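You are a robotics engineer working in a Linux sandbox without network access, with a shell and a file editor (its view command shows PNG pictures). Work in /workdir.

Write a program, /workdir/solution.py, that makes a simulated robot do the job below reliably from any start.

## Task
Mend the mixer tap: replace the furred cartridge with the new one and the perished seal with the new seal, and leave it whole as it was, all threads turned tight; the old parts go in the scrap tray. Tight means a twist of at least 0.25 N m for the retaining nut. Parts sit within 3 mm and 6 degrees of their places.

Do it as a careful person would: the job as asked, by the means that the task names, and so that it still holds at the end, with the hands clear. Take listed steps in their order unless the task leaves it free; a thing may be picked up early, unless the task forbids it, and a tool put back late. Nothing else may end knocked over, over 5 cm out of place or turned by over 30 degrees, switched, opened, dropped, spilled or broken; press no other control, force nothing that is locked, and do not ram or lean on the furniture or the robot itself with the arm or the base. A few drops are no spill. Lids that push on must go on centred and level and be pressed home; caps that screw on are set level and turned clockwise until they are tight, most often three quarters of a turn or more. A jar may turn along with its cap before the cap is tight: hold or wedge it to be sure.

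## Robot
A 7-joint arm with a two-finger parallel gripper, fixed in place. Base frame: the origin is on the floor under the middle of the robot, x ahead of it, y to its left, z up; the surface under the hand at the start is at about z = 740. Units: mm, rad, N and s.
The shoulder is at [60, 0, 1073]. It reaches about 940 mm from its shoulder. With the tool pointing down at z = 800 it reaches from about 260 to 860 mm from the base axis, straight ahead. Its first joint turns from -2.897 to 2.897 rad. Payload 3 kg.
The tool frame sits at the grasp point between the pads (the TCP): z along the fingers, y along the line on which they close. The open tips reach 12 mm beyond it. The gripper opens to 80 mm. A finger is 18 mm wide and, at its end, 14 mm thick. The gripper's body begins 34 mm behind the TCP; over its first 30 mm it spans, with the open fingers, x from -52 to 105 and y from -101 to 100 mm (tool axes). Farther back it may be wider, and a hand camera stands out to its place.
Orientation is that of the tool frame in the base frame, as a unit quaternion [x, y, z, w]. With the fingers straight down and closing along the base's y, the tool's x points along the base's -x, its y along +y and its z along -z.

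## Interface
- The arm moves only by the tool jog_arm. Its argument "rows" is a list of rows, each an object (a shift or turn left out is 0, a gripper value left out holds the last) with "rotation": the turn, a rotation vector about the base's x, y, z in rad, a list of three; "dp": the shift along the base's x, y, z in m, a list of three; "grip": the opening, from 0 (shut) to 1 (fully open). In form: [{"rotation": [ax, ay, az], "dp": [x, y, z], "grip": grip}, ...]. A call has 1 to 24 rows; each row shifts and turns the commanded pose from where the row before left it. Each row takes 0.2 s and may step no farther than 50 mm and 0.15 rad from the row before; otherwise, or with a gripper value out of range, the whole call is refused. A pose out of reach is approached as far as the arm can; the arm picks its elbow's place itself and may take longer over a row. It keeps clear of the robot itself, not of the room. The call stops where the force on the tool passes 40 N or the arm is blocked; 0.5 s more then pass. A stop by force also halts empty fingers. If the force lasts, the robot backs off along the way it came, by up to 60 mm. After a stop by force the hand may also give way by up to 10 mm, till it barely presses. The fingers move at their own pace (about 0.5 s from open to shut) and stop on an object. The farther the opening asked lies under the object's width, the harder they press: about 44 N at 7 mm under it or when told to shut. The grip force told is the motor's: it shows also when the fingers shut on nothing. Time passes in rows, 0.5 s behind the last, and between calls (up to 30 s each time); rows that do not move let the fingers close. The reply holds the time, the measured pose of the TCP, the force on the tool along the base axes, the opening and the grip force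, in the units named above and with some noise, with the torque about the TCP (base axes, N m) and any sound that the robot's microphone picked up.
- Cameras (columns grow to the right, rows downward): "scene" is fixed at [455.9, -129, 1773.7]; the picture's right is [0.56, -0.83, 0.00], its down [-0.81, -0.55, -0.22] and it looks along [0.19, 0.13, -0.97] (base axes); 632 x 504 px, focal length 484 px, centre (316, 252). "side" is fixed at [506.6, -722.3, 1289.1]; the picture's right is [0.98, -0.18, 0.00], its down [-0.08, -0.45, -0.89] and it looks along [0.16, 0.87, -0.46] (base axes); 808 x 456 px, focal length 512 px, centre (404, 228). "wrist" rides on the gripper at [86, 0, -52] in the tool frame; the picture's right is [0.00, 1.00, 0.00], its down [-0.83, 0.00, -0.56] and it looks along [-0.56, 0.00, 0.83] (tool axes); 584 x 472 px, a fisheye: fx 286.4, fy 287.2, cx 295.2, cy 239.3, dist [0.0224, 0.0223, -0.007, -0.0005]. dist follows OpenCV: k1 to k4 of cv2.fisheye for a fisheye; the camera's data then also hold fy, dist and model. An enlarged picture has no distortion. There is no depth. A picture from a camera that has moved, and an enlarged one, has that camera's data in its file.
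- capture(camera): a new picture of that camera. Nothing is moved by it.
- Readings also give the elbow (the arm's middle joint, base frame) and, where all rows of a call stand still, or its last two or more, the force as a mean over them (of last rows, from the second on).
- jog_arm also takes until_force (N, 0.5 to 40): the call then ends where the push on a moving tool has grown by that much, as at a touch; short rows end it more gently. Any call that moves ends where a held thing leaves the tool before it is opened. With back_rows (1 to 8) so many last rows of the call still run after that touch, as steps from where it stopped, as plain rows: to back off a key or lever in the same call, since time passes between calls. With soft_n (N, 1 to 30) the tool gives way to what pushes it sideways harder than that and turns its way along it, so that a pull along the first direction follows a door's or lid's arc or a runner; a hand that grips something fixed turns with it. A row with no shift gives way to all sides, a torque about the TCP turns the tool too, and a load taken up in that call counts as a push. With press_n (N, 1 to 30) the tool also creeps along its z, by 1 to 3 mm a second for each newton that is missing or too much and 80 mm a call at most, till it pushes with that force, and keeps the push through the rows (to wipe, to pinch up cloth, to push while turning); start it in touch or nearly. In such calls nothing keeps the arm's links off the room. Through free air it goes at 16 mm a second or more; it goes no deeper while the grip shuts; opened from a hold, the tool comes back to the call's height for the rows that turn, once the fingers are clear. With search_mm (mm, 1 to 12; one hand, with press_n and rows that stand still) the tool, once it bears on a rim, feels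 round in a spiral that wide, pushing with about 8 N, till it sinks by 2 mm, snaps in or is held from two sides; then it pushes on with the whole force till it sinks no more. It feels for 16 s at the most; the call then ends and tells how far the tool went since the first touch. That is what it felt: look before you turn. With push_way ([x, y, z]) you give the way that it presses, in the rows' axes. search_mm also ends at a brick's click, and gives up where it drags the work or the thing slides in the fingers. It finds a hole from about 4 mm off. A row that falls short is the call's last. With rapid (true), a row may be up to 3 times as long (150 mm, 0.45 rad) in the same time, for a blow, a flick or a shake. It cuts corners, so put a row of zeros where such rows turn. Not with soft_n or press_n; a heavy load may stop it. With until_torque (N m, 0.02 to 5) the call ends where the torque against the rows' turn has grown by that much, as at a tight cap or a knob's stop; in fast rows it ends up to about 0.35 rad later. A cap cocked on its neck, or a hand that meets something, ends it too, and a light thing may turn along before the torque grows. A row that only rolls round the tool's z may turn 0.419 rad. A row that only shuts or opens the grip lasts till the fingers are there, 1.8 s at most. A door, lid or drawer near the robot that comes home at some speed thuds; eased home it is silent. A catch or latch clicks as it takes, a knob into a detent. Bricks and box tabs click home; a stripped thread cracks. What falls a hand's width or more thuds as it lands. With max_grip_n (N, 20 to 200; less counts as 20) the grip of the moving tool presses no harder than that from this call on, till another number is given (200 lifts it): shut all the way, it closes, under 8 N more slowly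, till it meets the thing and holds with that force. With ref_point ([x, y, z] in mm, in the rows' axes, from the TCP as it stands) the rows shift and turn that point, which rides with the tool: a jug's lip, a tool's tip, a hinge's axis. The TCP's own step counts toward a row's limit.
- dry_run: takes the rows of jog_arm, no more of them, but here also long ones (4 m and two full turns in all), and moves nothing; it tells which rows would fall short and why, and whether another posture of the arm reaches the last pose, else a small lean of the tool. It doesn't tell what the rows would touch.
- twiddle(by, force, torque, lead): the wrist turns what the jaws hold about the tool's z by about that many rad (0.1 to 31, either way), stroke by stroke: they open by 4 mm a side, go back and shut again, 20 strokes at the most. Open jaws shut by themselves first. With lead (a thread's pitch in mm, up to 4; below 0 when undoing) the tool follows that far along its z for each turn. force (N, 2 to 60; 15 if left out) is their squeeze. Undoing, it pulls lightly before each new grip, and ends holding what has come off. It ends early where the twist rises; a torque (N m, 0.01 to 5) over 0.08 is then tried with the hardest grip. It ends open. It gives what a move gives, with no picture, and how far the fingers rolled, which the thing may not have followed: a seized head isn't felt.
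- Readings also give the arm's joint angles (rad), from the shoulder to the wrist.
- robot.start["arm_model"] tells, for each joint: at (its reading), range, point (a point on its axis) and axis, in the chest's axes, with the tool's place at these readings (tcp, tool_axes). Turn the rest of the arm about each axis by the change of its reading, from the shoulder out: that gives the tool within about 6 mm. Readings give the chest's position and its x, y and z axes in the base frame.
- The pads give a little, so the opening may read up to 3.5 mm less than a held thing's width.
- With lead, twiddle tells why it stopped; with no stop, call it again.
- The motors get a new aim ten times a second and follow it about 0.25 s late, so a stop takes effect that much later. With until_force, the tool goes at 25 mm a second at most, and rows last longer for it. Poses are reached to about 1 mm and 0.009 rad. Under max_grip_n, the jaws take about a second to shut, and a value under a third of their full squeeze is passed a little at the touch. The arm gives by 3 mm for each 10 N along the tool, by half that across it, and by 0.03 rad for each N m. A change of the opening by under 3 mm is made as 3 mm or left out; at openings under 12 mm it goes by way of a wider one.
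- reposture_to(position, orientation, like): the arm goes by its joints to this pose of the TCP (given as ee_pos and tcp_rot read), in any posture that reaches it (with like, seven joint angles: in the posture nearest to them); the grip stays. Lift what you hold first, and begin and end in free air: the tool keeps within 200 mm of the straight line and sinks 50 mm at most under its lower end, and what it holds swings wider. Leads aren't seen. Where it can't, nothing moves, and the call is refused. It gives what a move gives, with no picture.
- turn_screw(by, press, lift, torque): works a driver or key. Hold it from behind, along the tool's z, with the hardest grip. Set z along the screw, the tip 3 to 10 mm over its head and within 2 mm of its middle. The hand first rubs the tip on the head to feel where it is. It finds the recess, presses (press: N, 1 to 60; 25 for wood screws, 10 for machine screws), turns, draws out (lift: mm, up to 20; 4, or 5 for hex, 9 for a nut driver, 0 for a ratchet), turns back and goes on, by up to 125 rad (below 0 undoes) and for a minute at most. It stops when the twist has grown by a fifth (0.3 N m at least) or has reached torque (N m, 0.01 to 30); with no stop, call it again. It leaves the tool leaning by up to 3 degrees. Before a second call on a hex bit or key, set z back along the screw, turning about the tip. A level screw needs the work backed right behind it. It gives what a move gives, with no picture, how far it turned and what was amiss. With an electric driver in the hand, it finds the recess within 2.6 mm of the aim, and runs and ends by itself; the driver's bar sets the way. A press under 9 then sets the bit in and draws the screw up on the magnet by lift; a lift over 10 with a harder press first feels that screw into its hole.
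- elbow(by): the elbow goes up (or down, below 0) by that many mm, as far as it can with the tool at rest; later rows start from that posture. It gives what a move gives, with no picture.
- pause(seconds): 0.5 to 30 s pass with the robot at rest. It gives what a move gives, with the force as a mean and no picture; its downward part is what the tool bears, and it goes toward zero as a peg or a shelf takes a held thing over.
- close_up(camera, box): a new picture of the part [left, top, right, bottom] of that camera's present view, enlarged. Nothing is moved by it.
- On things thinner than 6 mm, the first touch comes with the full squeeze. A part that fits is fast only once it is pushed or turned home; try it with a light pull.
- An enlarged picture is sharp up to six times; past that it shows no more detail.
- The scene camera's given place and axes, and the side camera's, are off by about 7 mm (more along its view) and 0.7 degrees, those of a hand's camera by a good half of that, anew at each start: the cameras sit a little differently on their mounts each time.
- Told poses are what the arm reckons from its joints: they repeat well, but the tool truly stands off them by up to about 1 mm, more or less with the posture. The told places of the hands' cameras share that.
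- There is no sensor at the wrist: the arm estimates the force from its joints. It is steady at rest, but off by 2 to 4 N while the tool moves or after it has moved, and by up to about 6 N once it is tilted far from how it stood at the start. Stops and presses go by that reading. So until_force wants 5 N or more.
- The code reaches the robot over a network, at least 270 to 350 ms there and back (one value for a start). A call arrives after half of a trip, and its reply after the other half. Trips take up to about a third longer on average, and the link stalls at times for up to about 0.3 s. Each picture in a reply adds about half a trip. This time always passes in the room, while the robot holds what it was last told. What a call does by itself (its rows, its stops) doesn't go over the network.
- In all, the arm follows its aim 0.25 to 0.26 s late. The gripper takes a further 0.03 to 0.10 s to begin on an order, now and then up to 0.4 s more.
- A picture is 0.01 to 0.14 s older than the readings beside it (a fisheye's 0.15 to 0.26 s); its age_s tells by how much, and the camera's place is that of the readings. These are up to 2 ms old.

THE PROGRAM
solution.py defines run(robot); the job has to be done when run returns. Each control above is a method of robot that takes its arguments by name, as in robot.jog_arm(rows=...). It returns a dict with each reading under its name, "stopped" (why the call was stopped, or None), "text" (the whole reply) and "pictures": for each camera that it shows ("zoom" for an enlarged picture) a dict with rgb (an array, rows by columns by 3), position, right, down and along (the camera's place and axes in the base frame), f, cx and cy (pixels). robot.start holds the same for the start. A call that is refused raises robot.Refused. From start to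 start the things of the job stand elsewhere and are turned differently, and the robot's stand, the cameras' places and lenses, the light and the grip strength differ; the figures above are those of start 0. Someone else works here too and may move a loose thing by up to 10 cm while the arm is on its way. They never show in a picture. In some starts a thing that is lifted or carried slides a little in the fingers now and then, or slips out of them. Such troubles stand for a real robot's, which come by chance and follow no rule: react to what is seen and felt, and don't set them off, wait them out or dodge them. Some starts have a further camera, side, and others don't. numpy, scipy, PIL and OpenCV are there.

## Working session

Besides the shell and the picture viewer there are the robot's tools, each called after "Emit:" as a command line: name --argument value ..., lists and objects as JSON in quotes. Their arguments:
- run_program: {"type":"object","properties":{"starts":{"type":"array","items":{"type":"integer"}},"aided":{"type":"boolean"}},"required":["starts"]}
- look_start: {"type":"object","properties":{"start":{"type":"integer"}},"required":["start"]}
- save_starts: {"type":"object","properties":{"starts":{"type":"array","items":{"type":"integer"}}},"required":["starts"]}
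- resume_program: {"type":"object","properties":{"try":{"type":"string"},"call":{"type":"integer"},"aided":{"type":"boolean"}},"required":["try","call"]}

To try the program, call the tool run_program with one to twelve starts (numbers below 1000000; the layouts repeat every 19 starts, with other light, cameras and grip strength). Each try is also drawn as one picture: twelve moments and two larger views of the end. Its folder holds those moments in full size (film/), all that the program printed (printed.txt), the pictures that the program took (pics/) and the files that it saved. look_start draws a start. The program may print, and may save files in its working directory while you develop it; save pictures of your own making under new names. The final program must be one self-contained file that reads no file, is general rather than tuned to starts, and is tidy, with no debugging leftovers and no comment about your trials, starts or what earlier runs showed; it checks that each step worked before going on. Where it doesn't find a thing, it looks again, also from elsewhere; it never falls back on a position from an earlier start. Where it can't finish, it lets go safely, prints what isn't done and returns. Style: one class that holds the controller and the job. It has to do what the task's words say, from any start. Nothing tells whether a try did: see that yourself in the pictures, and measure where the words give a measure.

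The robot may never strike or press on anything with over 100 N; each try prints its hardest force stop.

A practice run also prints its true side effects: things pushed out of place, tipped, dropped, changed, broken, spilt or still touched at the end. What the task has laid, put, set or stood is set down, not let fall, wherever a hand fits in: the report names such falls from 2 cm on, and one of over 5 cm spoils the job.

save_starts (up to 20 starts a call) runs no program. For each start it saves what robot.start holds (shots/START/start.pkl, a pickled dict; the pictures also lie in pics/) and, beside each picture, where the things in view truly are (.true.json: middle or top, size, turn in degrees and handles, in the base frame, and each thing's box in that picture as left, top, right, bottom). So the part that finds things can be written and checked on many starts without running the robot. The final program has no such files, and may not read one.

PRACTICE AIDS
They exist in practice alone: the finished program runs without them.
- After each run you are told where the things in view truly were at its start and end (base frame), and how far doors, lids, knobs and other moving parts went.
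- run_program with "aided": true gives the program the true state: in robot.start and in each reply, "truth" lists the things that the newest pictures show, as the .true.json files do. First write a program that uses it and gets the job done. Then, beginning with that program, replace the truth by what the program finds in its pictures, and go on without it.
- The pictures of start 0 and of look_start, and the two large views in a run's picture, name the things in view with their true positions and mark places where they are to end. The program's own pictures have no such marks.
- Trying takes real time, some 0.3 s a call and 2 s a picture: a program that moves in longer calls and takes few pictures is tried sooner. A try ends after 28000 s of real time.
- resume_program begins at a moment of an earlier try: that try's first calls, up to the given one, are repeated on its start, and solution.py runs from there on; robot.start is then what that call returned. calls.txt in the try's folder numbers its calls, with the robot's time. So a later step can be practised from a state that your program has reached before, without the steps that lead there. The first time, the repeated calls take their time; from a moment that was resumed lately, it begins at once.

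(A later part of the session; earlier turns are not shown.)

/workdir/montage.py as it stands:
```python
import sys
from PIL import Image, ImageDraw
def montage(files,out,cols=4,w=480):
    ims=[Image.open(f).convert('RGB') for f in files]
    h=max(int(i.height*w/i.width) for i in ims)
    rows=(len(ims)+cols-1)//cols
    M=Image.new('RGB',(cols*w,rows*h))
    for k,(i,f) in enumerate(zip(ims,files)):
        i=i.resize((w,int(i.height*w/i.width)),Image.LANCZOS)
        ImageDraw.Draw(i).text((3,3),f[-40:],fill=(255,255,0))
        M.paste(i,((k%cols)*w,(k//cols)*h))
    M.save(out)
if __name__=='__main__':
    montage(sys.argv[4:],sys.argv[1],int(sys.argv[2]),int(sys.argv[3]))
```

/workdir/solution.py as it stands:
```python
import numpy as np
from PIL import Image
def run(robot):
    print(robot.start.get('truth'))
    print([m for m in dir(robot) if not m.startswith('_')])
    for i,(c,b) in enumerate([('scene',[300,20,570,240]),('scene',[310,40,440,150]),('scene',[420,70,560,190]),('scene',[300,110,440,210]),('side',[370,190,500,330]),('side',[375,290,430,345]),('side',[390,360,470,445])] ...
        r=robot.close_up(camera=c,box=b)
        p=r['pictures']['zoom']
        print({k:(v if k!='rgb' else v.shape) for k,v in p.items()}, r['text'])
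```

View /workdir/tmp/m1.png

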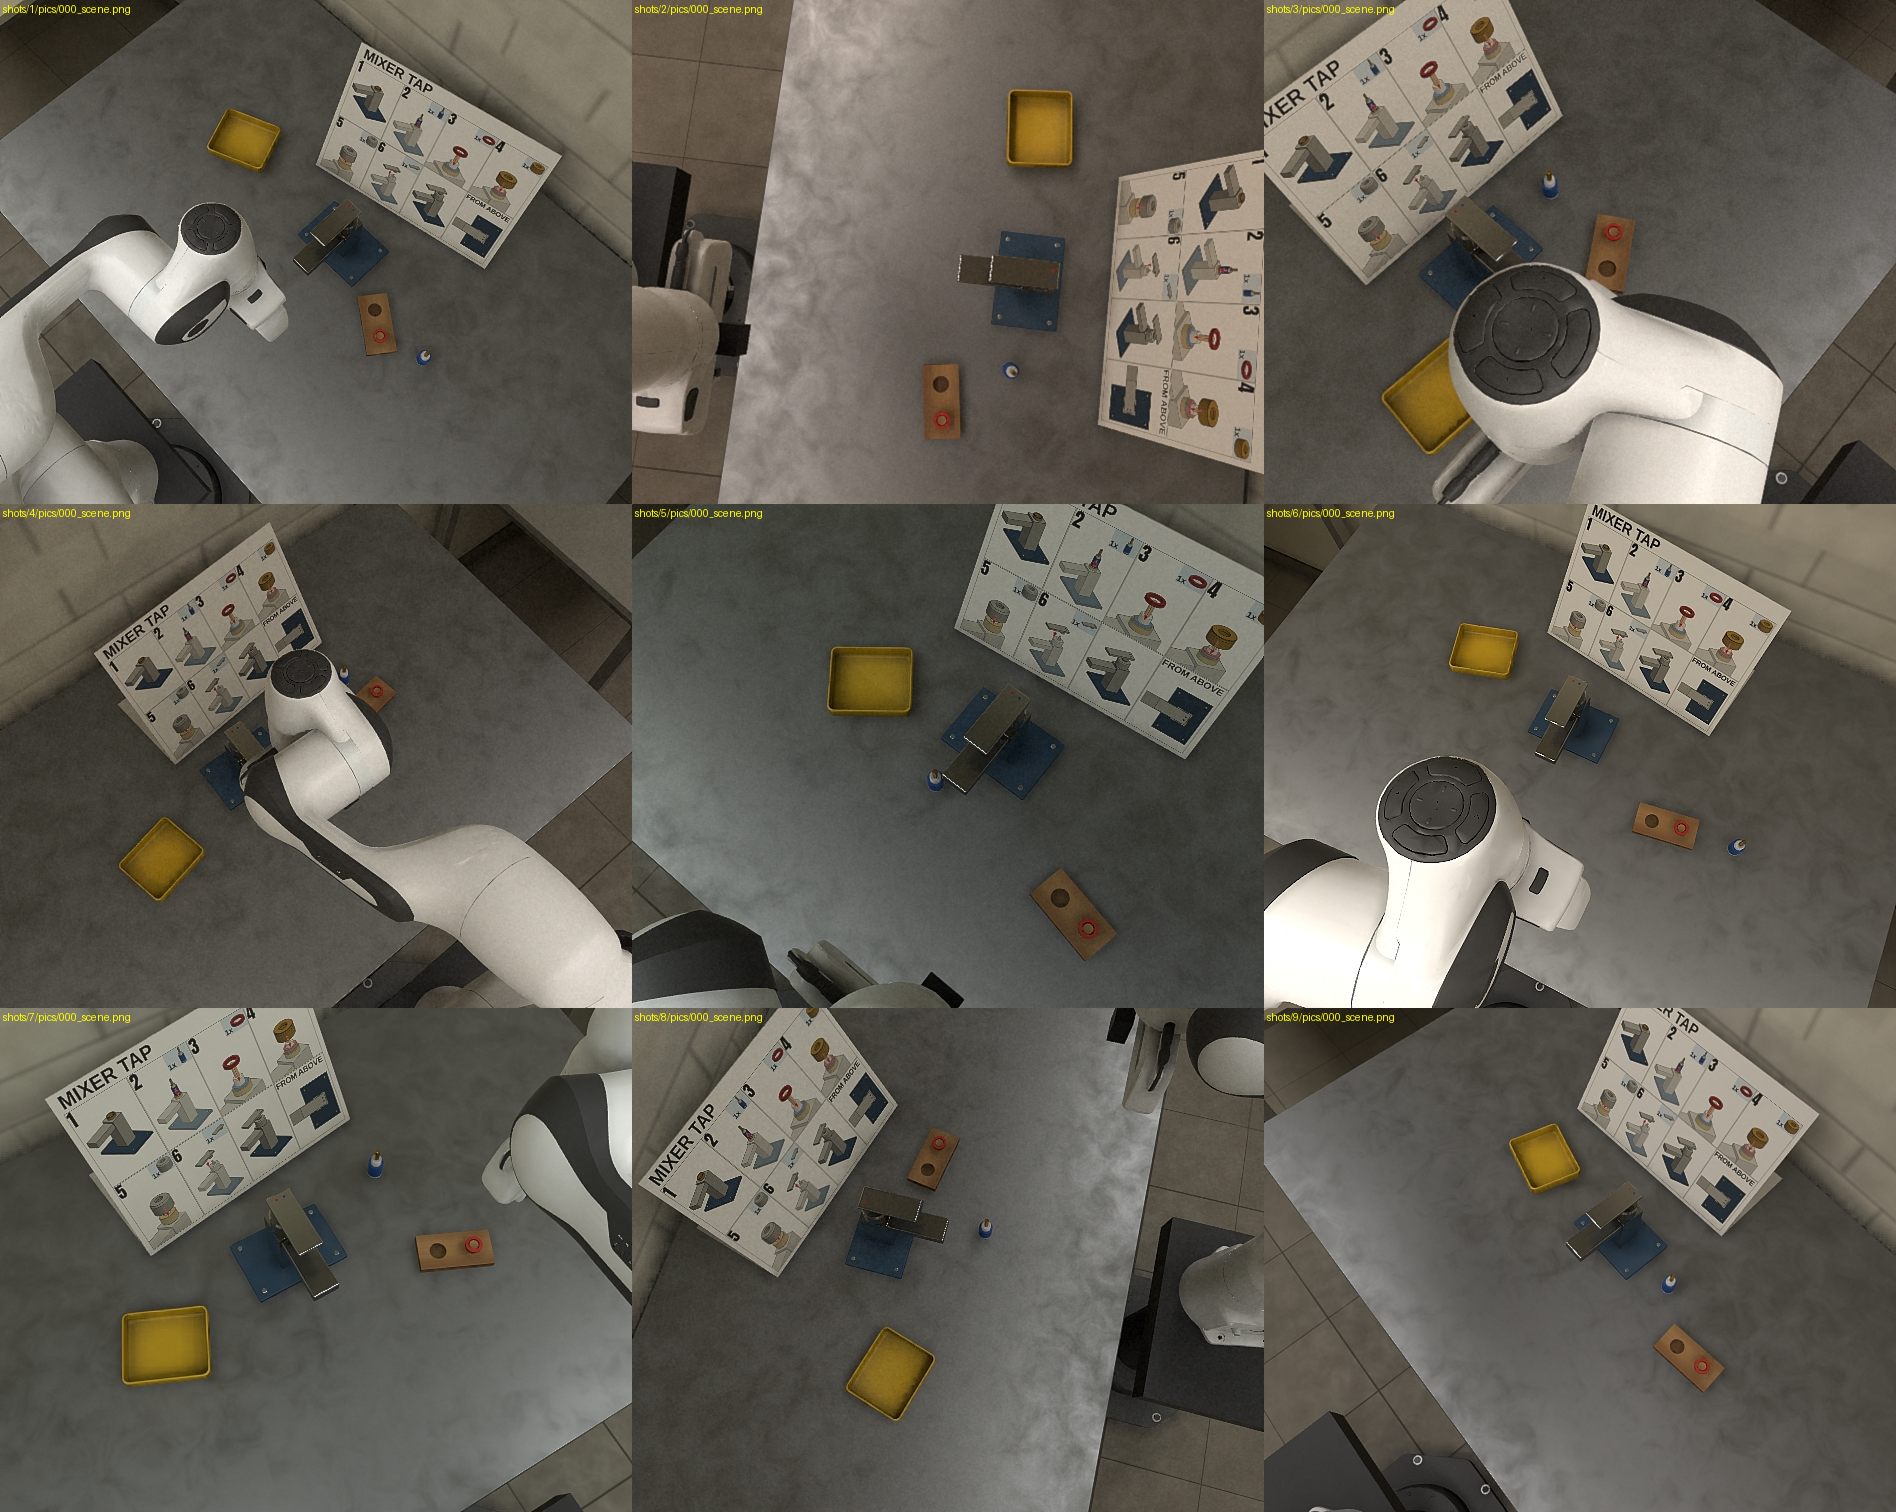

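View /workdir/tmp/m2.png

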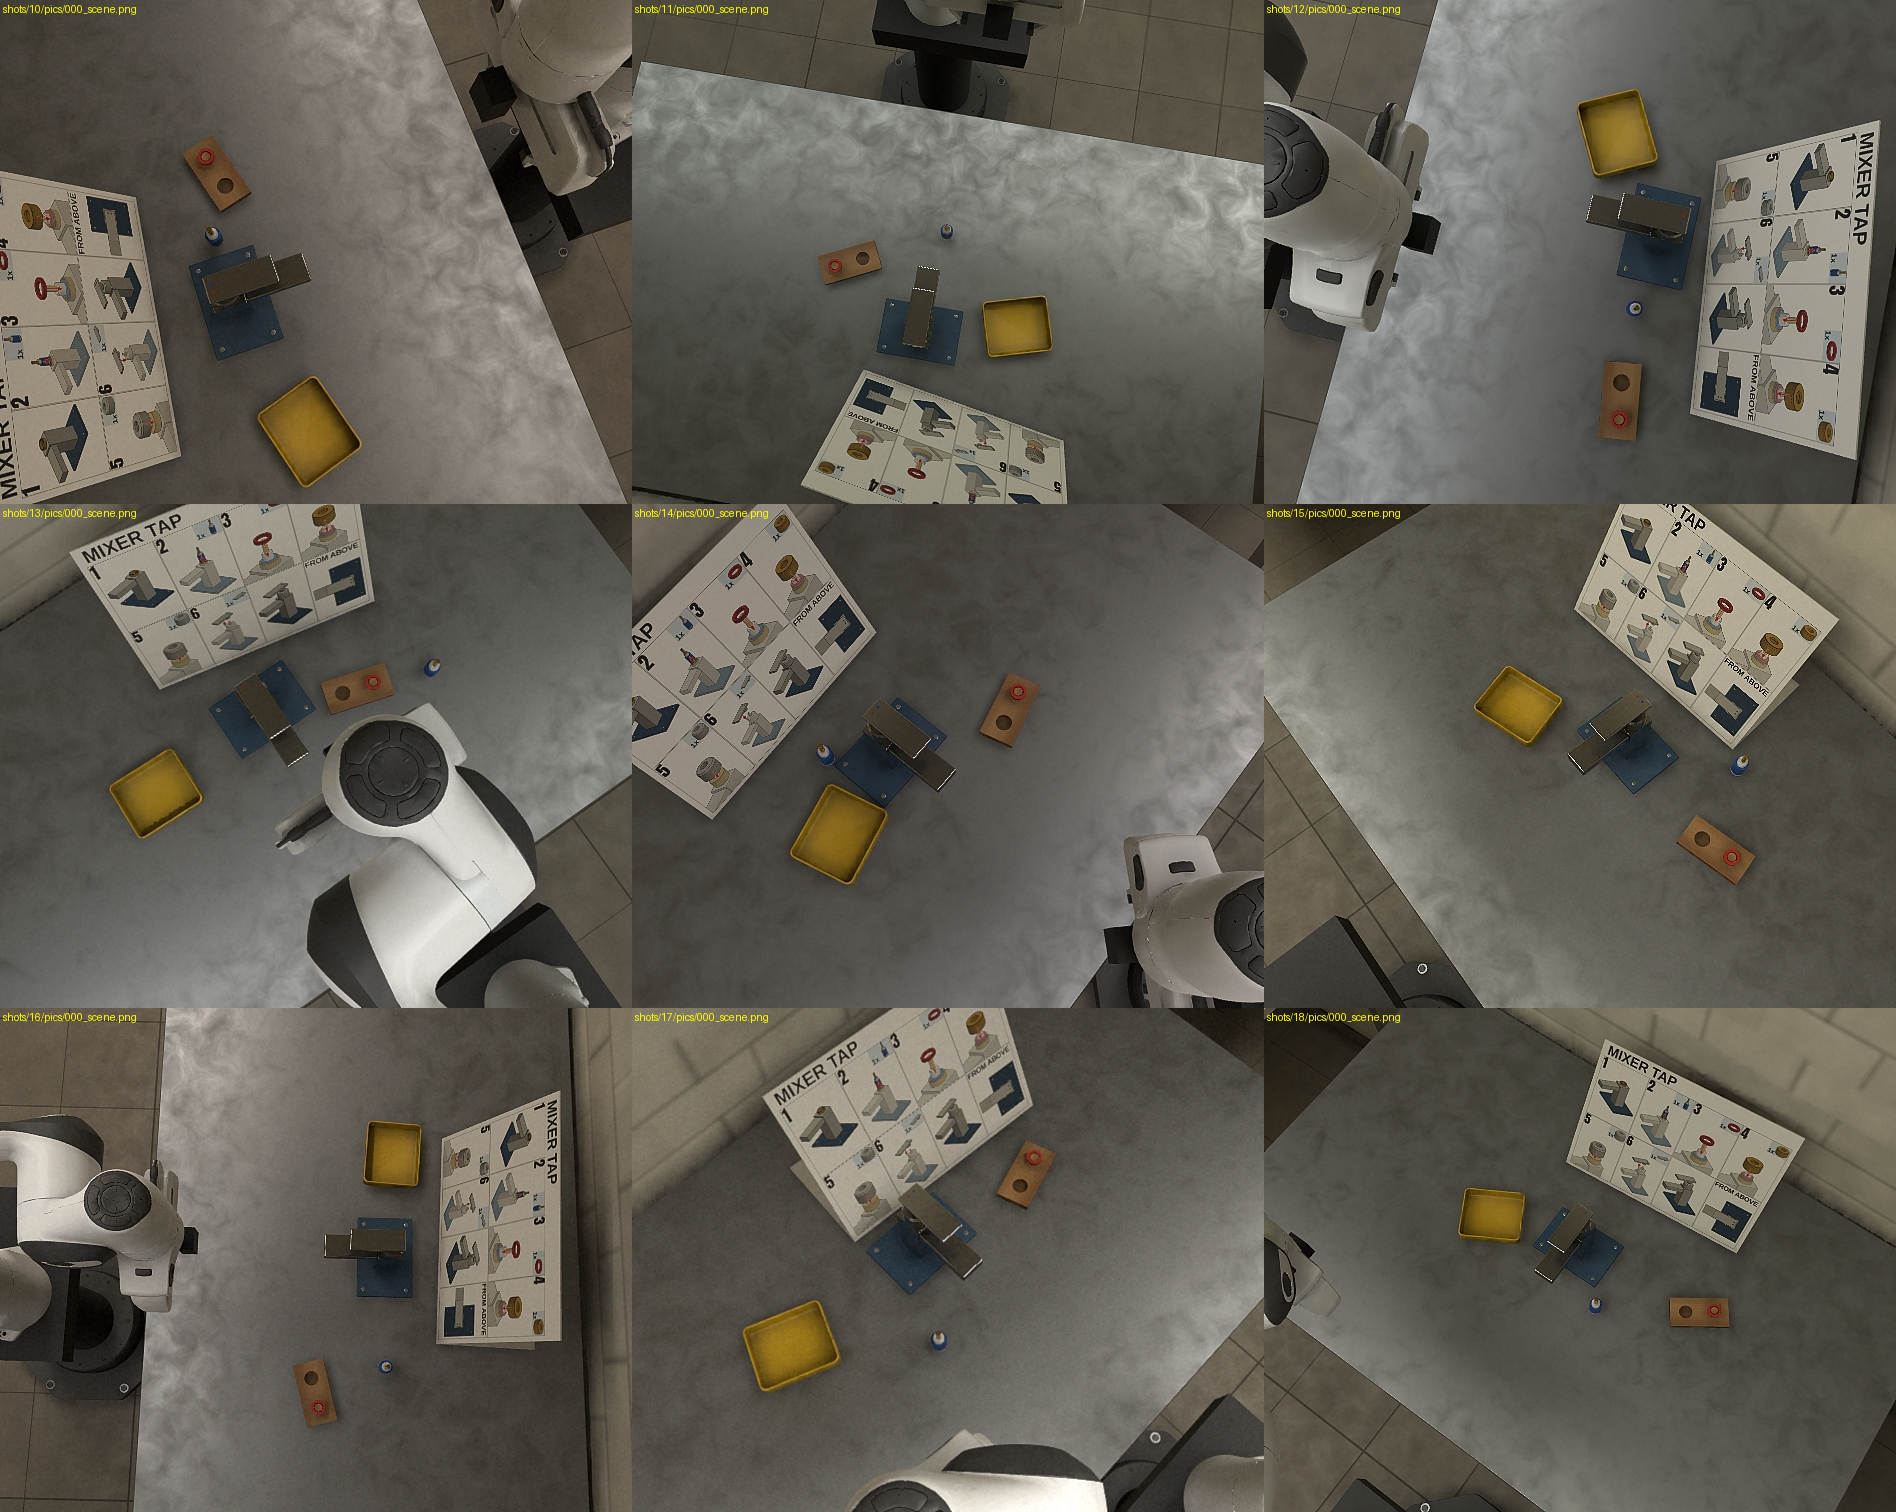

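Emit:
run_program --starts '[0]' --aided true

```text
start 0: the program ran to its end; ended at 3 s after 7 calls; force stops 0; side effects: none; picture: runs/002_start0/film.png
truly, at the start (base frame, mm): new cartridge middle [637.0, -55.0, 776.0], turned 141.0 degrees; new seal middle [639.0, -239.0, 765.0], turned -99.0 degrees; trim dome middle [738.0, 40.0, 873.0], turned -90.0 degrees; mixer handle middle [709.0, 40.0, 902.0], turned -90.0 degrees; scrap top [763.0, 310.0, 744.0], turned -92.0 degrees; spares block middle [643.0, -211.0, 753.0], turned -99.0 degrees
truly, at the end (base frame, mm): new cartridge middle [637.0, -55.0, 776.0], turned 141.0 degrees; new seal middle [639.0, -239.0, 765.0], turned -99.0 degrees; trim dome middle [738.0, 40.0, 873.0], turned -90.0 degrees; mixer handle middle [709.0, 40.0, 902.0], turned -90.0 degrees; scrap top [763.0, 310.0, 744.0], turned -92.0 degrees; spares block middle [643.0, -211.0, 753.0], turned -99.0 degrees
er handle', 'centre': [709.0, 40.0, 902.0], 'size': [39.0, 98.0, 22.0], 'yaw': -90.0, 'tilt': 0, 'foot_top_z': [891.0, 913.0]}, {'name': 'scrap', 'top': [763.0, 310.0, 744.0], 'size': [124.0, 104.0], 'yaw': -92.0}, {'name': 'spares block', 'centre': [643.0, -211.0, 753.0], 'size': [120.0, 60.0, 27.0], 'yaw': -99.0, 'tilt': 0, 'foot_top_z': [740.0, 767.0]}]
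['Refused', 'start']
{'position': array([ 455.9, -129. , 1773.7]), 'right': array([ 0.5593, -0.829 ,  0.    ]), 'down': array([-0.8078, -0.545 , -0.2246]), 'along': array([ 0.1862,  0.1256, -0.9745]), 'f': 1108.2, 'cx': 43.4, 'cy': 531.5, 'age_s': 0.104, 'rgb': (504, 632, 3)} 2.29 times; it has an f, cx and cy of its own
{'position': array([ 455.9, -129. , 1773.7]), 'right': array([ 0.5593, -0.829 ,  0.    ]), 'down': array([-0.8078, -0.545 , -0.2246]), 'along': array([ 0.1862,  0.1256, -0.9745]), 'f': 2216.4, 'cx': 45.7, 'cy': 971.3, 'age_s': 0.058, 'rgb': (504, 632, 3)} 4.58 times; it has an f, cx and cy of its own
{'position': array([ 455.9, -129. , 1773.7]), 'right': array([ 0.5593, -0.829 ,  0.    ]), 'down': array([-0.8078, -0.545 , -0.2246]), 'along': array([ 0.1862,  0.1256, -0.9745]), 'f': 2031.7, 'cx': -414.8, 'cy': 764.4, 'age_s': 0.05, 'rgb': (504, 632, 3)} 4.20 times; it has an f, cx and cy of its own
{'position': array([ 455.9, -129. , 1773.7]), 'right': array([ 0.5593, -0.829 ,  0.    ]), 'down': array([-0.8078, -0.545 , -0.2246]), 'along': array([ 0.1862,  0.1256, -0.9745]), 'f': 2183.7, 'cx': 72.2, 'cy': 667.3, 'age_s': 0.078, 'rgb': (504, 632, 3)} 4.51 times; it has an f, cx and cy of its own
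{'position': array([ 506.6, -722.3, 1289.1]), 'right': array([ 0.983 , -0.1837,  0.    ]), 'down': array([-0.0838, -0.4482, -0.89  ]), 'along': array([ 0.1635,  0.8748, -0.456 ]), 'f': 1667.0, 'cx': 303.0, 'cy': 123.8, 'age_s': 0.101, 'rgb': (456, 808, 3)} 3.26 times; it has an f, cx and cy of its own
{'position': array([ 506.6, -722.3, 1289.1]), 'right': array([ 0.983 , -0.1837,  0.    ]), 'down': array([-0.0838, -0.4482, -0.89  ]), 'along': array([ 0.1635,  0.8748, -0.456 ]), 'f': 4243.3, 'cx': 416.4, 'cy': -514.0, 'age_s': 0.103, 'rgb': (456, 808, 3)} 8.29 times; it has an f, cx and cy of its own
{'position': array([ 506.6, -722.3, 1289.1]), 'right': array([ 0.983 , -0.1837,  0.    ]), 'down': array([-0.0838, -0.4482, -0.89  ]), 'along': array([ 0.1635,  0.8748, -0.456 ]), 'f': 2745.6, 'cx': 264.5, 'cy': -708.1, 'age_s': 0.094, 'rgb': (456, 808, 3)} 5.36 times; it has an f, cx and cy of its own
```

```bash
cd /workdir && ls runs/002_start0 runs/002_start0/pics; cat runs/002_start0/calls.txt; python3 montage.py tmp/m1.png 3 632 runs/002_start0/pics/*zoom.png
```

```text
runs/002_start0:
calls.txt
film
film.png
pics
printed.txt
solution.py

runs/002_start0/pics:
000_scene.json
000_scene.png
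000_side.json
000_side.png
000_wrist.json
000_wrist.png
001_zoom.json
001_zoom.png
002_zoom.json
002_zoom.png
003_zoom.json
003_zoom.png
004_zoom.json
004_zoom.png
005_zoom.json
005_zoom.png
006_zoom.json
006_zoom.png
007_zoom.json
007_zoom.png
1 0.2 s close_up
2 0.7 s close_up
3 1.1 s close_up
4 1.6 s close_up
5 2.0 s close_up
6 2.5 s close_up
7 2.9 s close_up
```

View /workdir/tmp/m1.png

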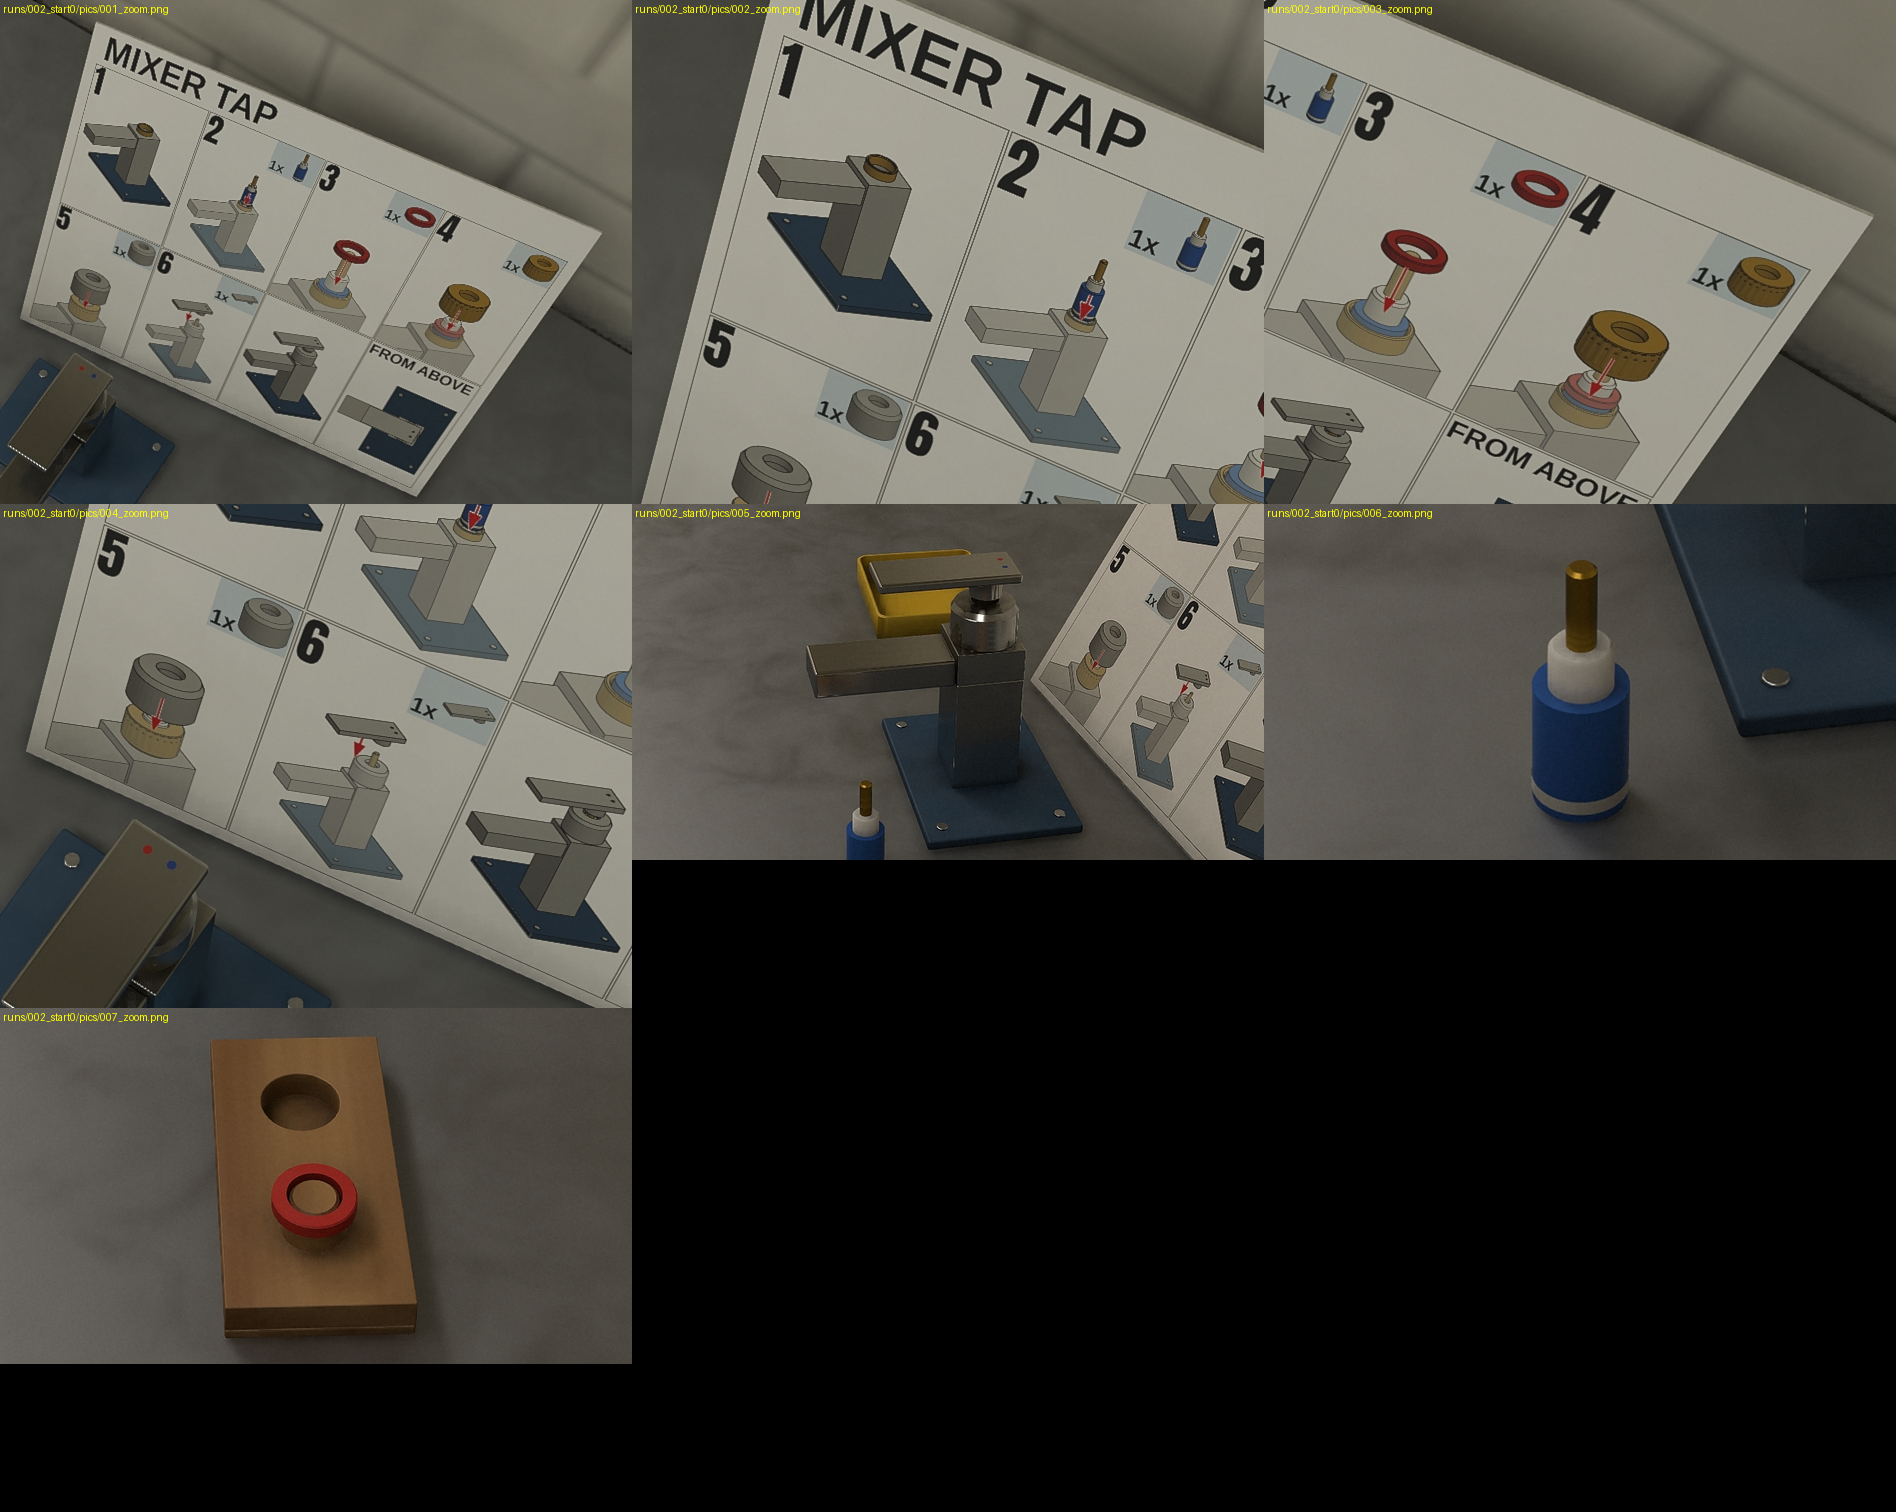

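```bash
cd /workdir && cat > base.py <<'E'
import numpy as np, cv2, time
from scipy.spatial.transform import Rotation as Rot

def down(yaw, lean=0.0):
    return Rot.from_euler('z', yaw) * Rot.from_euler('y', -lean) * Rot.from_quat([0, 1, 0, 0])

class Ex:
    def __init__(s, robot):
        s.robot = robot; s.r = robot.start; s.truth = {}
        s.note(s.r, 'start')
    def note(s, r, what):
        if 'ee_pos' in r: s.r = r
        for t in r.get('truth') or []: s.truth[t['name']] = t
        if 'ee_pos' in r:
            e = (s.R * down(0).inv()).as_euler('zyx', degrees=True)
            extra = [l for l in r['text'].split('\n') if l.split(':')[0] not in ('clock','ee_pos','tcp_rot','contact_force','torque','gripper_width','finger_force','joint angles','elbow','chest position','chest axes')]
            print(what, 't', r['clock'], r['ee_pos'], np.round(e, 1), 'F', r['contact_force'], 'T', r['torque'], 'w', r['gripper_width'], 'ff', r['finger_force'], 'stop', r['stopped'], list(r.get('pictures', {})), extra)
        return r
    @property
    def p(s): return np.array(s.r['ee_pos'], float)
    @property
    def R(s): return Rot.from_quat(s.r['tcp_rot'])
    def call(s, name, **k):
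        return s.note(getattr(s.robot, name)(**k), name)
    def move(s, p=None, R=None, grip=None, step=40, turn=0.14, still=0, **k):
        p = s.p if p is None else np.array(p, float); R = s.R if R is None else R
        dp = p - s.p; rv = (R * s.R.inv()).as_rotvec()
        n = int(max(1, np.ceil(np.linalg.norm(dp) / step), np.ceil(np.linalg.norm(rv) / turn)))
        rows = [dict(dp=list(dp / n / 1000), rotation=list(rv / n)) for _ in range(n)] + [dict(dp=[0, 0, 0]) for _ in range(still)]
        if grip is not None: rows[0]['grip'] = grip / 80
        for i in range(0, len(rows), 24):
            r = s.call('jog_arm', rows=rows[i:i + 24], **k)
            if r['stopped']: break
        return r
    def grip(s, w, **k):
        return s.call('jog_arm', rows=[dict(grip=w / 80), dict(dp=[0,0,0]), dict(dp=[0,0,0])], **k)
    def cap(s, c):
        return s.call('capture', camera=c)['pictures'][c]
    def zoom(s, c, P, half):
        if c == 'wrist':
            cam = dict(s.robot.start['pictures'].get('wrist', {})) if 0 else dict(f=286.4, fy=287.2, cx=295.2, cy=239.3, dist=[0.0224, 0.0223, -0.007, -0.0005], model='fisheye')
            M = s.R.as_matrix()
            cam.update(position=s.p + M @ [86, 0, -52], right=M @ [0, 1, 0], down=M @ [-.83, 0, -.56], along=M @ [-.56, 0, .83])
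        else:
            if not hasattr(s, c): setattr(s, c, s.robot.start.get('pictures', {}).get(c) or s.cap(c))
            cam = getattr(s, c)
        u, v = project(cam, P)[0]
        h = half * cam['f'] / np.linalg.norm(np.array(P) - cam['position'])
        return s.call('close_up', camera=c, box=[int(u - h), int(v - h), int(u + h), int(v + h)])['pictures']['zoom']
    def show(s):
        for k, t in s.truth.items(): print('   ', t)

def project(cam, P):
    d = np.atleast_2d(np.array(P, float)) - cam['position']
    x, y, z = d @ cam['right'], d @ cam['down'], d @ cam['along']
    if cam.get('model') == 'fisheye':
        r = np.hypot(x, y) + 1e-9; th = np.arctan2(r, z); k = cam['dist']
        g = th * (1 + k[0] * th**2 + k[1] * th**4 + k[2] * th**6 + k[3] * th**8) / r
    else: g = 1 / z
    return np.c_[cam['cx'] + cam['f'] * x * g, cam['cy'] + cam.get('fy', cam['f']) * y * g]
E
cat > step.py <<'E'
def run(robot):
    e = Ex(robot)
    A = np.array(e.truth['trim dome']['centre'][:2])
    e.move([A[0]-30, A[1], 1000], down(0))
    print(e.r['text'])
    e.cap('wrist')
    e.move([A[0], A[1], 940], down(0))
    e.cap('wrist')
    e.zoom('wrist', [*A, 900], 60)
    e.move([A[0], A[1], 905], down(0), grip=60, step=10)
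    e.grip(0)
    e.cap('wrist')
    e.zoom('side', [*A, 900], 60)
    for i in range(8):
        e.move(e.p+[0,0,2], still=2)
    e.move([A[0], A[1], 960], down(0), step=5)
    e.cap('wrist')
    e.zoom('side', [*A, 910], 70)
    e.cap('side')
    e.show()
E
cat base.py step.py > solution.py
```

```text
(no output)
```

Emit:
run_program --starts '[0]' --aided true

```text
start 0: the program ran to its end; ended at 24 s after 21 calls; force stops 0; side effects: mx lever is still touched; picture: runs/003_start0/film.png
truly, at the start (base frame, mm): new cartridge middle [637.0, -55.0, 776.0], turned 141.0 degrees; new seal middle [639.0, -239.0, 765.0], turned -99.0 degrees; trim dome middle [738.0, 40.0, 873.0], turned -90.0 degrees; mixer handle middle [709.0, 40.0, 902.0], turned -90.0 degrees; scrap top [763.0, 310.0, 744.0], turned -92.0 degrees; spares block middle [643.0, -211.0, 753.0], turned -99.0 degrees
truly, at the end (base frame, mm): new cartridge middle [637.0, -55.0, 776.0], turned 141.0 degrees; new seal middle [639.0, -239.0, 765.0], turned -99.0 degrees; retaining nut middle [738.0, 40.0, 870.0], turned -90.0 degrees; trim dome middle [738.0, 40.0, 873.0], turned -90.0 degrees; mixer handle middle [709.0, 39.0, 958.0], turned -90.0 degrees; furred cartridge middle [738.0, 40.0, 870.0], turned -90.0 degrees; scrap top [763.0, 310.0, 744.0], turned -92.0 degrees; tap leaflet middle [943.0, -34.0, 873.0], turned -81.0 degrees; spares block middle [643.0, -211.0, 753.0], turned -99.0 degrees; scrap tray middle [763.0, 310.0, 754.0], turned -92.0 degrees
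a turn about the tool's z of: [2.443, -4.189]"]
jog_arm t 15.6 [738.0, 40.8, 914.3] [ 0.  -0.3 -0. ] F [0.9, 0.4, 0.2] T [0.01, 0.19, -0.14] w 38.4 ff 44.4 stop None [] ['mean force: [0.89, 0.44, 0.23]', "joints allow a turn about the tool's z of: [2.443, -4.189]"]
jog_arm t 17.0 [737.9, 40.6, 915.9] [ 0.  -0.3 -0. ] F [1.0, 1.0, 0.3] T [-0.01, 0.12, -0.02] w 38.4 ff 44.1 stop None [] ['mean force: [0.94, 1.05, 0.3]', "joints allow a turn about the tool's z of: [2.443, -4.189]"]
jog_arm t 18.5 [737.8, 40.9, 918.6] [ 0.  -0.3 -0. ] F [1.1, 1.4, 0.3] T [0.06, 0.22, 0.08] w 38.4 ff 44.0 stop None [] ['mean force: [1.08, 1.43, 0.31]', "joints allow a turn about the tool's z of: [2.443, -4.189]"]
jog_arm t 19.9 [737.9, 40.9, 920.3] [ 0.  -0.3 -0. ] F [1.3, 0.8, -0.1] T [0.17, 0.29, 0.11] w 38.4 ff 43.8 stop None [] ['mean force: [1.22, 0.86, -0.07]', "joints allow a turn about the tool's z of: [2.443, -4.189]"]
jog_arm t 22.3 [737.6, 39.6, 960.6] [ 0.  -0.3 -0. ] F [0.5, 0.3, -1.2] T [0.14, 0.04, -0.02] w 38.4 ff 44.4 stop None [] ["joints allow a turn about the tool's z of: [2.443, -4.189]"]
    {'name': 'new cartridge', 'centre': [637.0, -55.0, 776.0], 'size': [25.0, 25.0, 72.0], 'yaw': 141.0, 'tilt': 0, 'foot_top_z': [740.0, 812.0]}
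    {'name': 'new seal', 'centre': [639.0, -239.0, 765.0], 'size': [28.0, 28.0, 5.0], 'yaw': -99.0, 'tilt': 0, 'foot_top_z': [763.0, 768.0]}
    {'name': 'trim dome', 'centre': [738.0, 40.0, 873.0], 'size': [47.0, 47.0, 29.0], 'yaw': -90.0, 'tilt': 0, 'foot_top_z': [858.0, 887.0]}
    {'name': 'mixer handle', 'centre': [709.0, 39.0, 958.0], 'size': [39.0, 98.0, 22.0], 'yaw': -90.0, 'tilt': 0, 'foot_top_z': [947.0, 969.0]}
    {'name': 'scrap', 'top': [763.0, 310.0, 744.0], 'size': [124.0, 104.0], 'yaw': -92.0}
    {'name': 'spares block', 'centre': [643.0, -211.0, 753.0], 'size': [120.0, 60.0, 27.0], 'yaw': -99.0, 'tilt': 0, 'foot_top_z': [740.0, 767.0]}
    {'name': 'tap leaflet', 'centre': [943.0, -34.0, 873.0], 'size': [420.0, 193.0, 265.0], 'yaw': -81.0, 'tilt': 0, 'foot_top_z': [740.0, 1005.0]}
    {'name': 'scrap tray', 'centre': [763.0, 310.0, 754.0], 'size': [130.0, 110.0, 28.0], 'yaw': -92.0, 'tilt': 0, 'foot_top_z': [740.0, 768.0]}
    {'name': 'retaining nut', 'centre': [738.0, 40.0, 870.0], 'size': [39.0, 39.0, 20.0], 'yaw': -90.0, 'tilt': 0, 'foot_top_z': [860.0, 880.0]}
    {'name': 'furred cartridge', 'centre': [738.0, 40.0, 870.0], 'size': [25.0, 25.0, 72.0], 'yaw': -90.0, 'tilt': 0, 'foot_top_z': [834.0, 906.0]}
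```

```bash
cd /workdir && sed -e "s/, \"joints allow.*//" runs/003_start0/printed.txt | cut -c1-220 | head -36; ls runs/003_start0/pics | grep png; python3 montage.py tmp/m1.png 3 560 $(ls runs/003_start0/pics/*.png | tail -n +4 | head -7)
```

```text
start t 0.0 [493.5, 34.9, 1090.2] [ 0.  0. -0.] F [0.0, 0.0, 0.0] T [0.0, 0.0, 0.0] w 80.0 ff 0.1 stop None ['scene', 'wrist', 'side'] []
jog_arm t 1.9 [708.0, 40.7, 1000.6] [ 0.   0.2 -0. ] F [-0.7, -0.1, 1.2] T [0.14, -0.01, -0.01] w 80.0 ff 0.0 stop None [] ["joints allow a turn about the tool's z of: [2.094, -3.84]"]
clock: 1.9
ee_pos: [708.0, 40.7, 1000.6]
tcp_rot: [0.0, 1.0, 0.0, -0.002]
contact_force: [-0.7, -0.1, 1.2]
torque: [0.14, -0.01, -0.01]
gripper_width: 80.0
finger_force: 0.0
joint angles: [0.065, 0.372, -0.003, 1.749, 0.002, 1.026, 0.061]
elbow: [251.0, 12.0, 1337.8]
joints allow a turn about the tool's z of: [2.094, -3.84]
chest position: [-0.2, -0.1, 1072.9]
chest axes: [[1.0, 0.0, 0.0002], [0.0, 1.0, 0.0], [-0.0002, 0.0, 1.0]]
jog_arm t 3.5 [738.5, 39.4, 939.7] [ 0.   0.1 -0. ] F [-0.1, 0.4, 1.7] T [0.1, -0.06, 0.15] w 80.0 ff 0.0 stop None [] ["joints allow a turn about the tool's z of: [2.443, -4.189]"]
jog_arm t 6.1 [738.1, 40.8, 904.6] [ 0.  0. -0.] F [0.4, 0.7, 1.4] T [0.02, 0.19, 0.01] w 60.2 ff 0.1 stop None [] ["joints allow a turn about the tool's z of: [2.443, -4.189]"]
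jog_arm t 7.7 [737.8, 40.1, 904.6] [ 0.  -0.5  0.2] F [0.5, 0.8, 0.9] T [0.02, 0.24, -0.07] w 38.4 ff 44.1 stop None [] ['mean force: [0.36, 0.78, 1.04]'
jog_arm t 10.0 [737.8, 40.1, 904.7] [ 0.  -0.5  0.3] F [0.8, 1.2, -4.2] T [0.01, 0.2, -0.06] w 38.4 ff 43.8 stop None [] ['mean force: [1.39, 1.09, -3.6]'
jog_arm t 11.4 [737.8, 40.1, 904.7] [ 0.  -0.5  0.3] F [0.7, 1.1, -10.1] T [0.02, 0.2, -0.06] w 38.4 ff 43.9 stop None [] ['mean force: [1.24, 1.17, -9.36]'
jog_arm t 12.8 [738.4, 40.5, 912.3] [ 0.  -0.5 -0. ] F [-0.1, -0.7, 0.9] T [0.02, 0.19, -0.06] w 38.4 ff 43.8 stop None [] ['mean force: [-1.26, -0.44, 0.78]'
jog_arm t 14.2 [738.0, 40.7, 912.5] [ 0.  -0.3 -0. ] F [0.6, 0.4, 0.1] T [0.04, 0.19, -0.11] w 38.4 ff 44.2 stop None [] ['mean force: [0.59, 0.27, 0.06]'
jog_arm t 15.6 [738.0, 40.8, 914.3] [ 0.  -0.3 -0. ] F [0.9, 0.4, 0.2] T [0.01, 0.19, -0.14] w 38.4 ff 44.4 stop None [] ['mean force: [0.89, 0.44, 0.23]'
jog_arm t 17.0 [737.9, 40.6, 915.9] [ 0.  -0.3 -0. ] F [1.0, 1.0, 0.3] T [-0.01, 0.12, -0.02] w 38.4 ff 44.1 stop None [] ['mean force: [0.94, 1.05, 0.3]'
jog_arm t 18.5 [737.8, 40.9, 918.6] [ 0.  -0.3 -0. ] F [1.1, 1.4, 0.3] T [0.06, 0.22, 0.08] w 38.4 ff 44.0 stop None [] ['mean force: [1.08, 1.43, 0.31]'
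jog_arm t 19.9 [737.9, 40.9, 920.3] [ 0.  -0.3 -0. ] F [1.3, 0.8, -0.1] T [0.17, 0.29, 0.11] w 38.4 ff 43.8 stop None [] ['mean force: [1.22, 0.86, -0.07]'
jog_arm t 22.3 [737.6, 39.6, 960.6] [ 0.  -0.3 -0. ] F [0.5, 0.3, -1.2] T [0.14, 0.04, -0.02] w 38.4 ff 44.4 stop None [] ["joints allow a turn about the tool's z of: [2.443, -4.189]"]
    {'name': 'new cartridge', 'centre': [637.0, -55.0, 776.0], 'size': [25.0, 25.0, 72.0], 'yaw': 141.0, 'tilt': 0, 'foot_top_z': [740.0, 812.0]}
    {'name': 'new seal', 'centre': [639.0, -239.0, 765.0], 'size': [28.0, 28.0, 5.0], 'yaw': -99.0, 'tilt': 0, 'foot_top_z': [763.0, 768.0]}
    {'name': 'trim dome', 'centre': [738.0, 40.0, 873.0], 'size': [47.0, 47.0, 29.0], 'yaw': -90.0, 'tilt': 0, 'foot_top_z': [858.0, 887.0]}
    {'name': 'mixer handle', 'centre': [709.0, 39.0, 958.0], 'size': [39.0, 98.0, 22.0], 'yaw': -90.0, 'tilt': 0, 'foot_top_z': [947.0, 969.0]}
    {'name': 'scrap', 'top': [763.0, 310.0, 744.0], 'size': [124.0, 104.0], 'yaw': -92.0}
    {'name': 'spares block', 'centre': [643.0, -211.0, 753.0], 'size': [120.0, 60.0, 27.0], 'yaw': -99.0, 'tilt': 0, 'foot_top_z': [740.0, 767.0]}
    {'name': 'tap leaflet', 'centre': [943.0, -34.0, 873.0], 'size': [420.0, 193.0, 265.0], 'yaw': -81.0, 'tilt': 0, 'foot_top_z': [740.0, 1005.0]}
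    {'name': 'scrap tray', 'centre': [763.0, 310.0, 754.0], 'size': [130.0, 110.0, 28.0], 'yaw': -92.0, 'tilt': 0, 'foot_top_z': [740.0, 768.0]}
    {'name': 'retaining nut', 'centre': [738.0, 40.0, 870.0], 'size': [39.0, 39.0, 20.0], 'yaw': -90.0, 'tilt': 0, 'foot_top_z': [860.0, 880.0]}
    {'name': 'furred cartridge', 'centre': [738.0, 40.0, 870.0], 'size': [25.0, 25.0, 72.0], 'yaw': -90.0, 'tilt': 0, 'foot_top_z': [834.0, 906.0]}
000_scene.png
000_side.png
000_wrist.png
002_wrist.png
004_wrist.png
005_zoom.png
009_wrist.png
010_zoom.png
023_wrist.png
024_zoom.png
025_side.png
```

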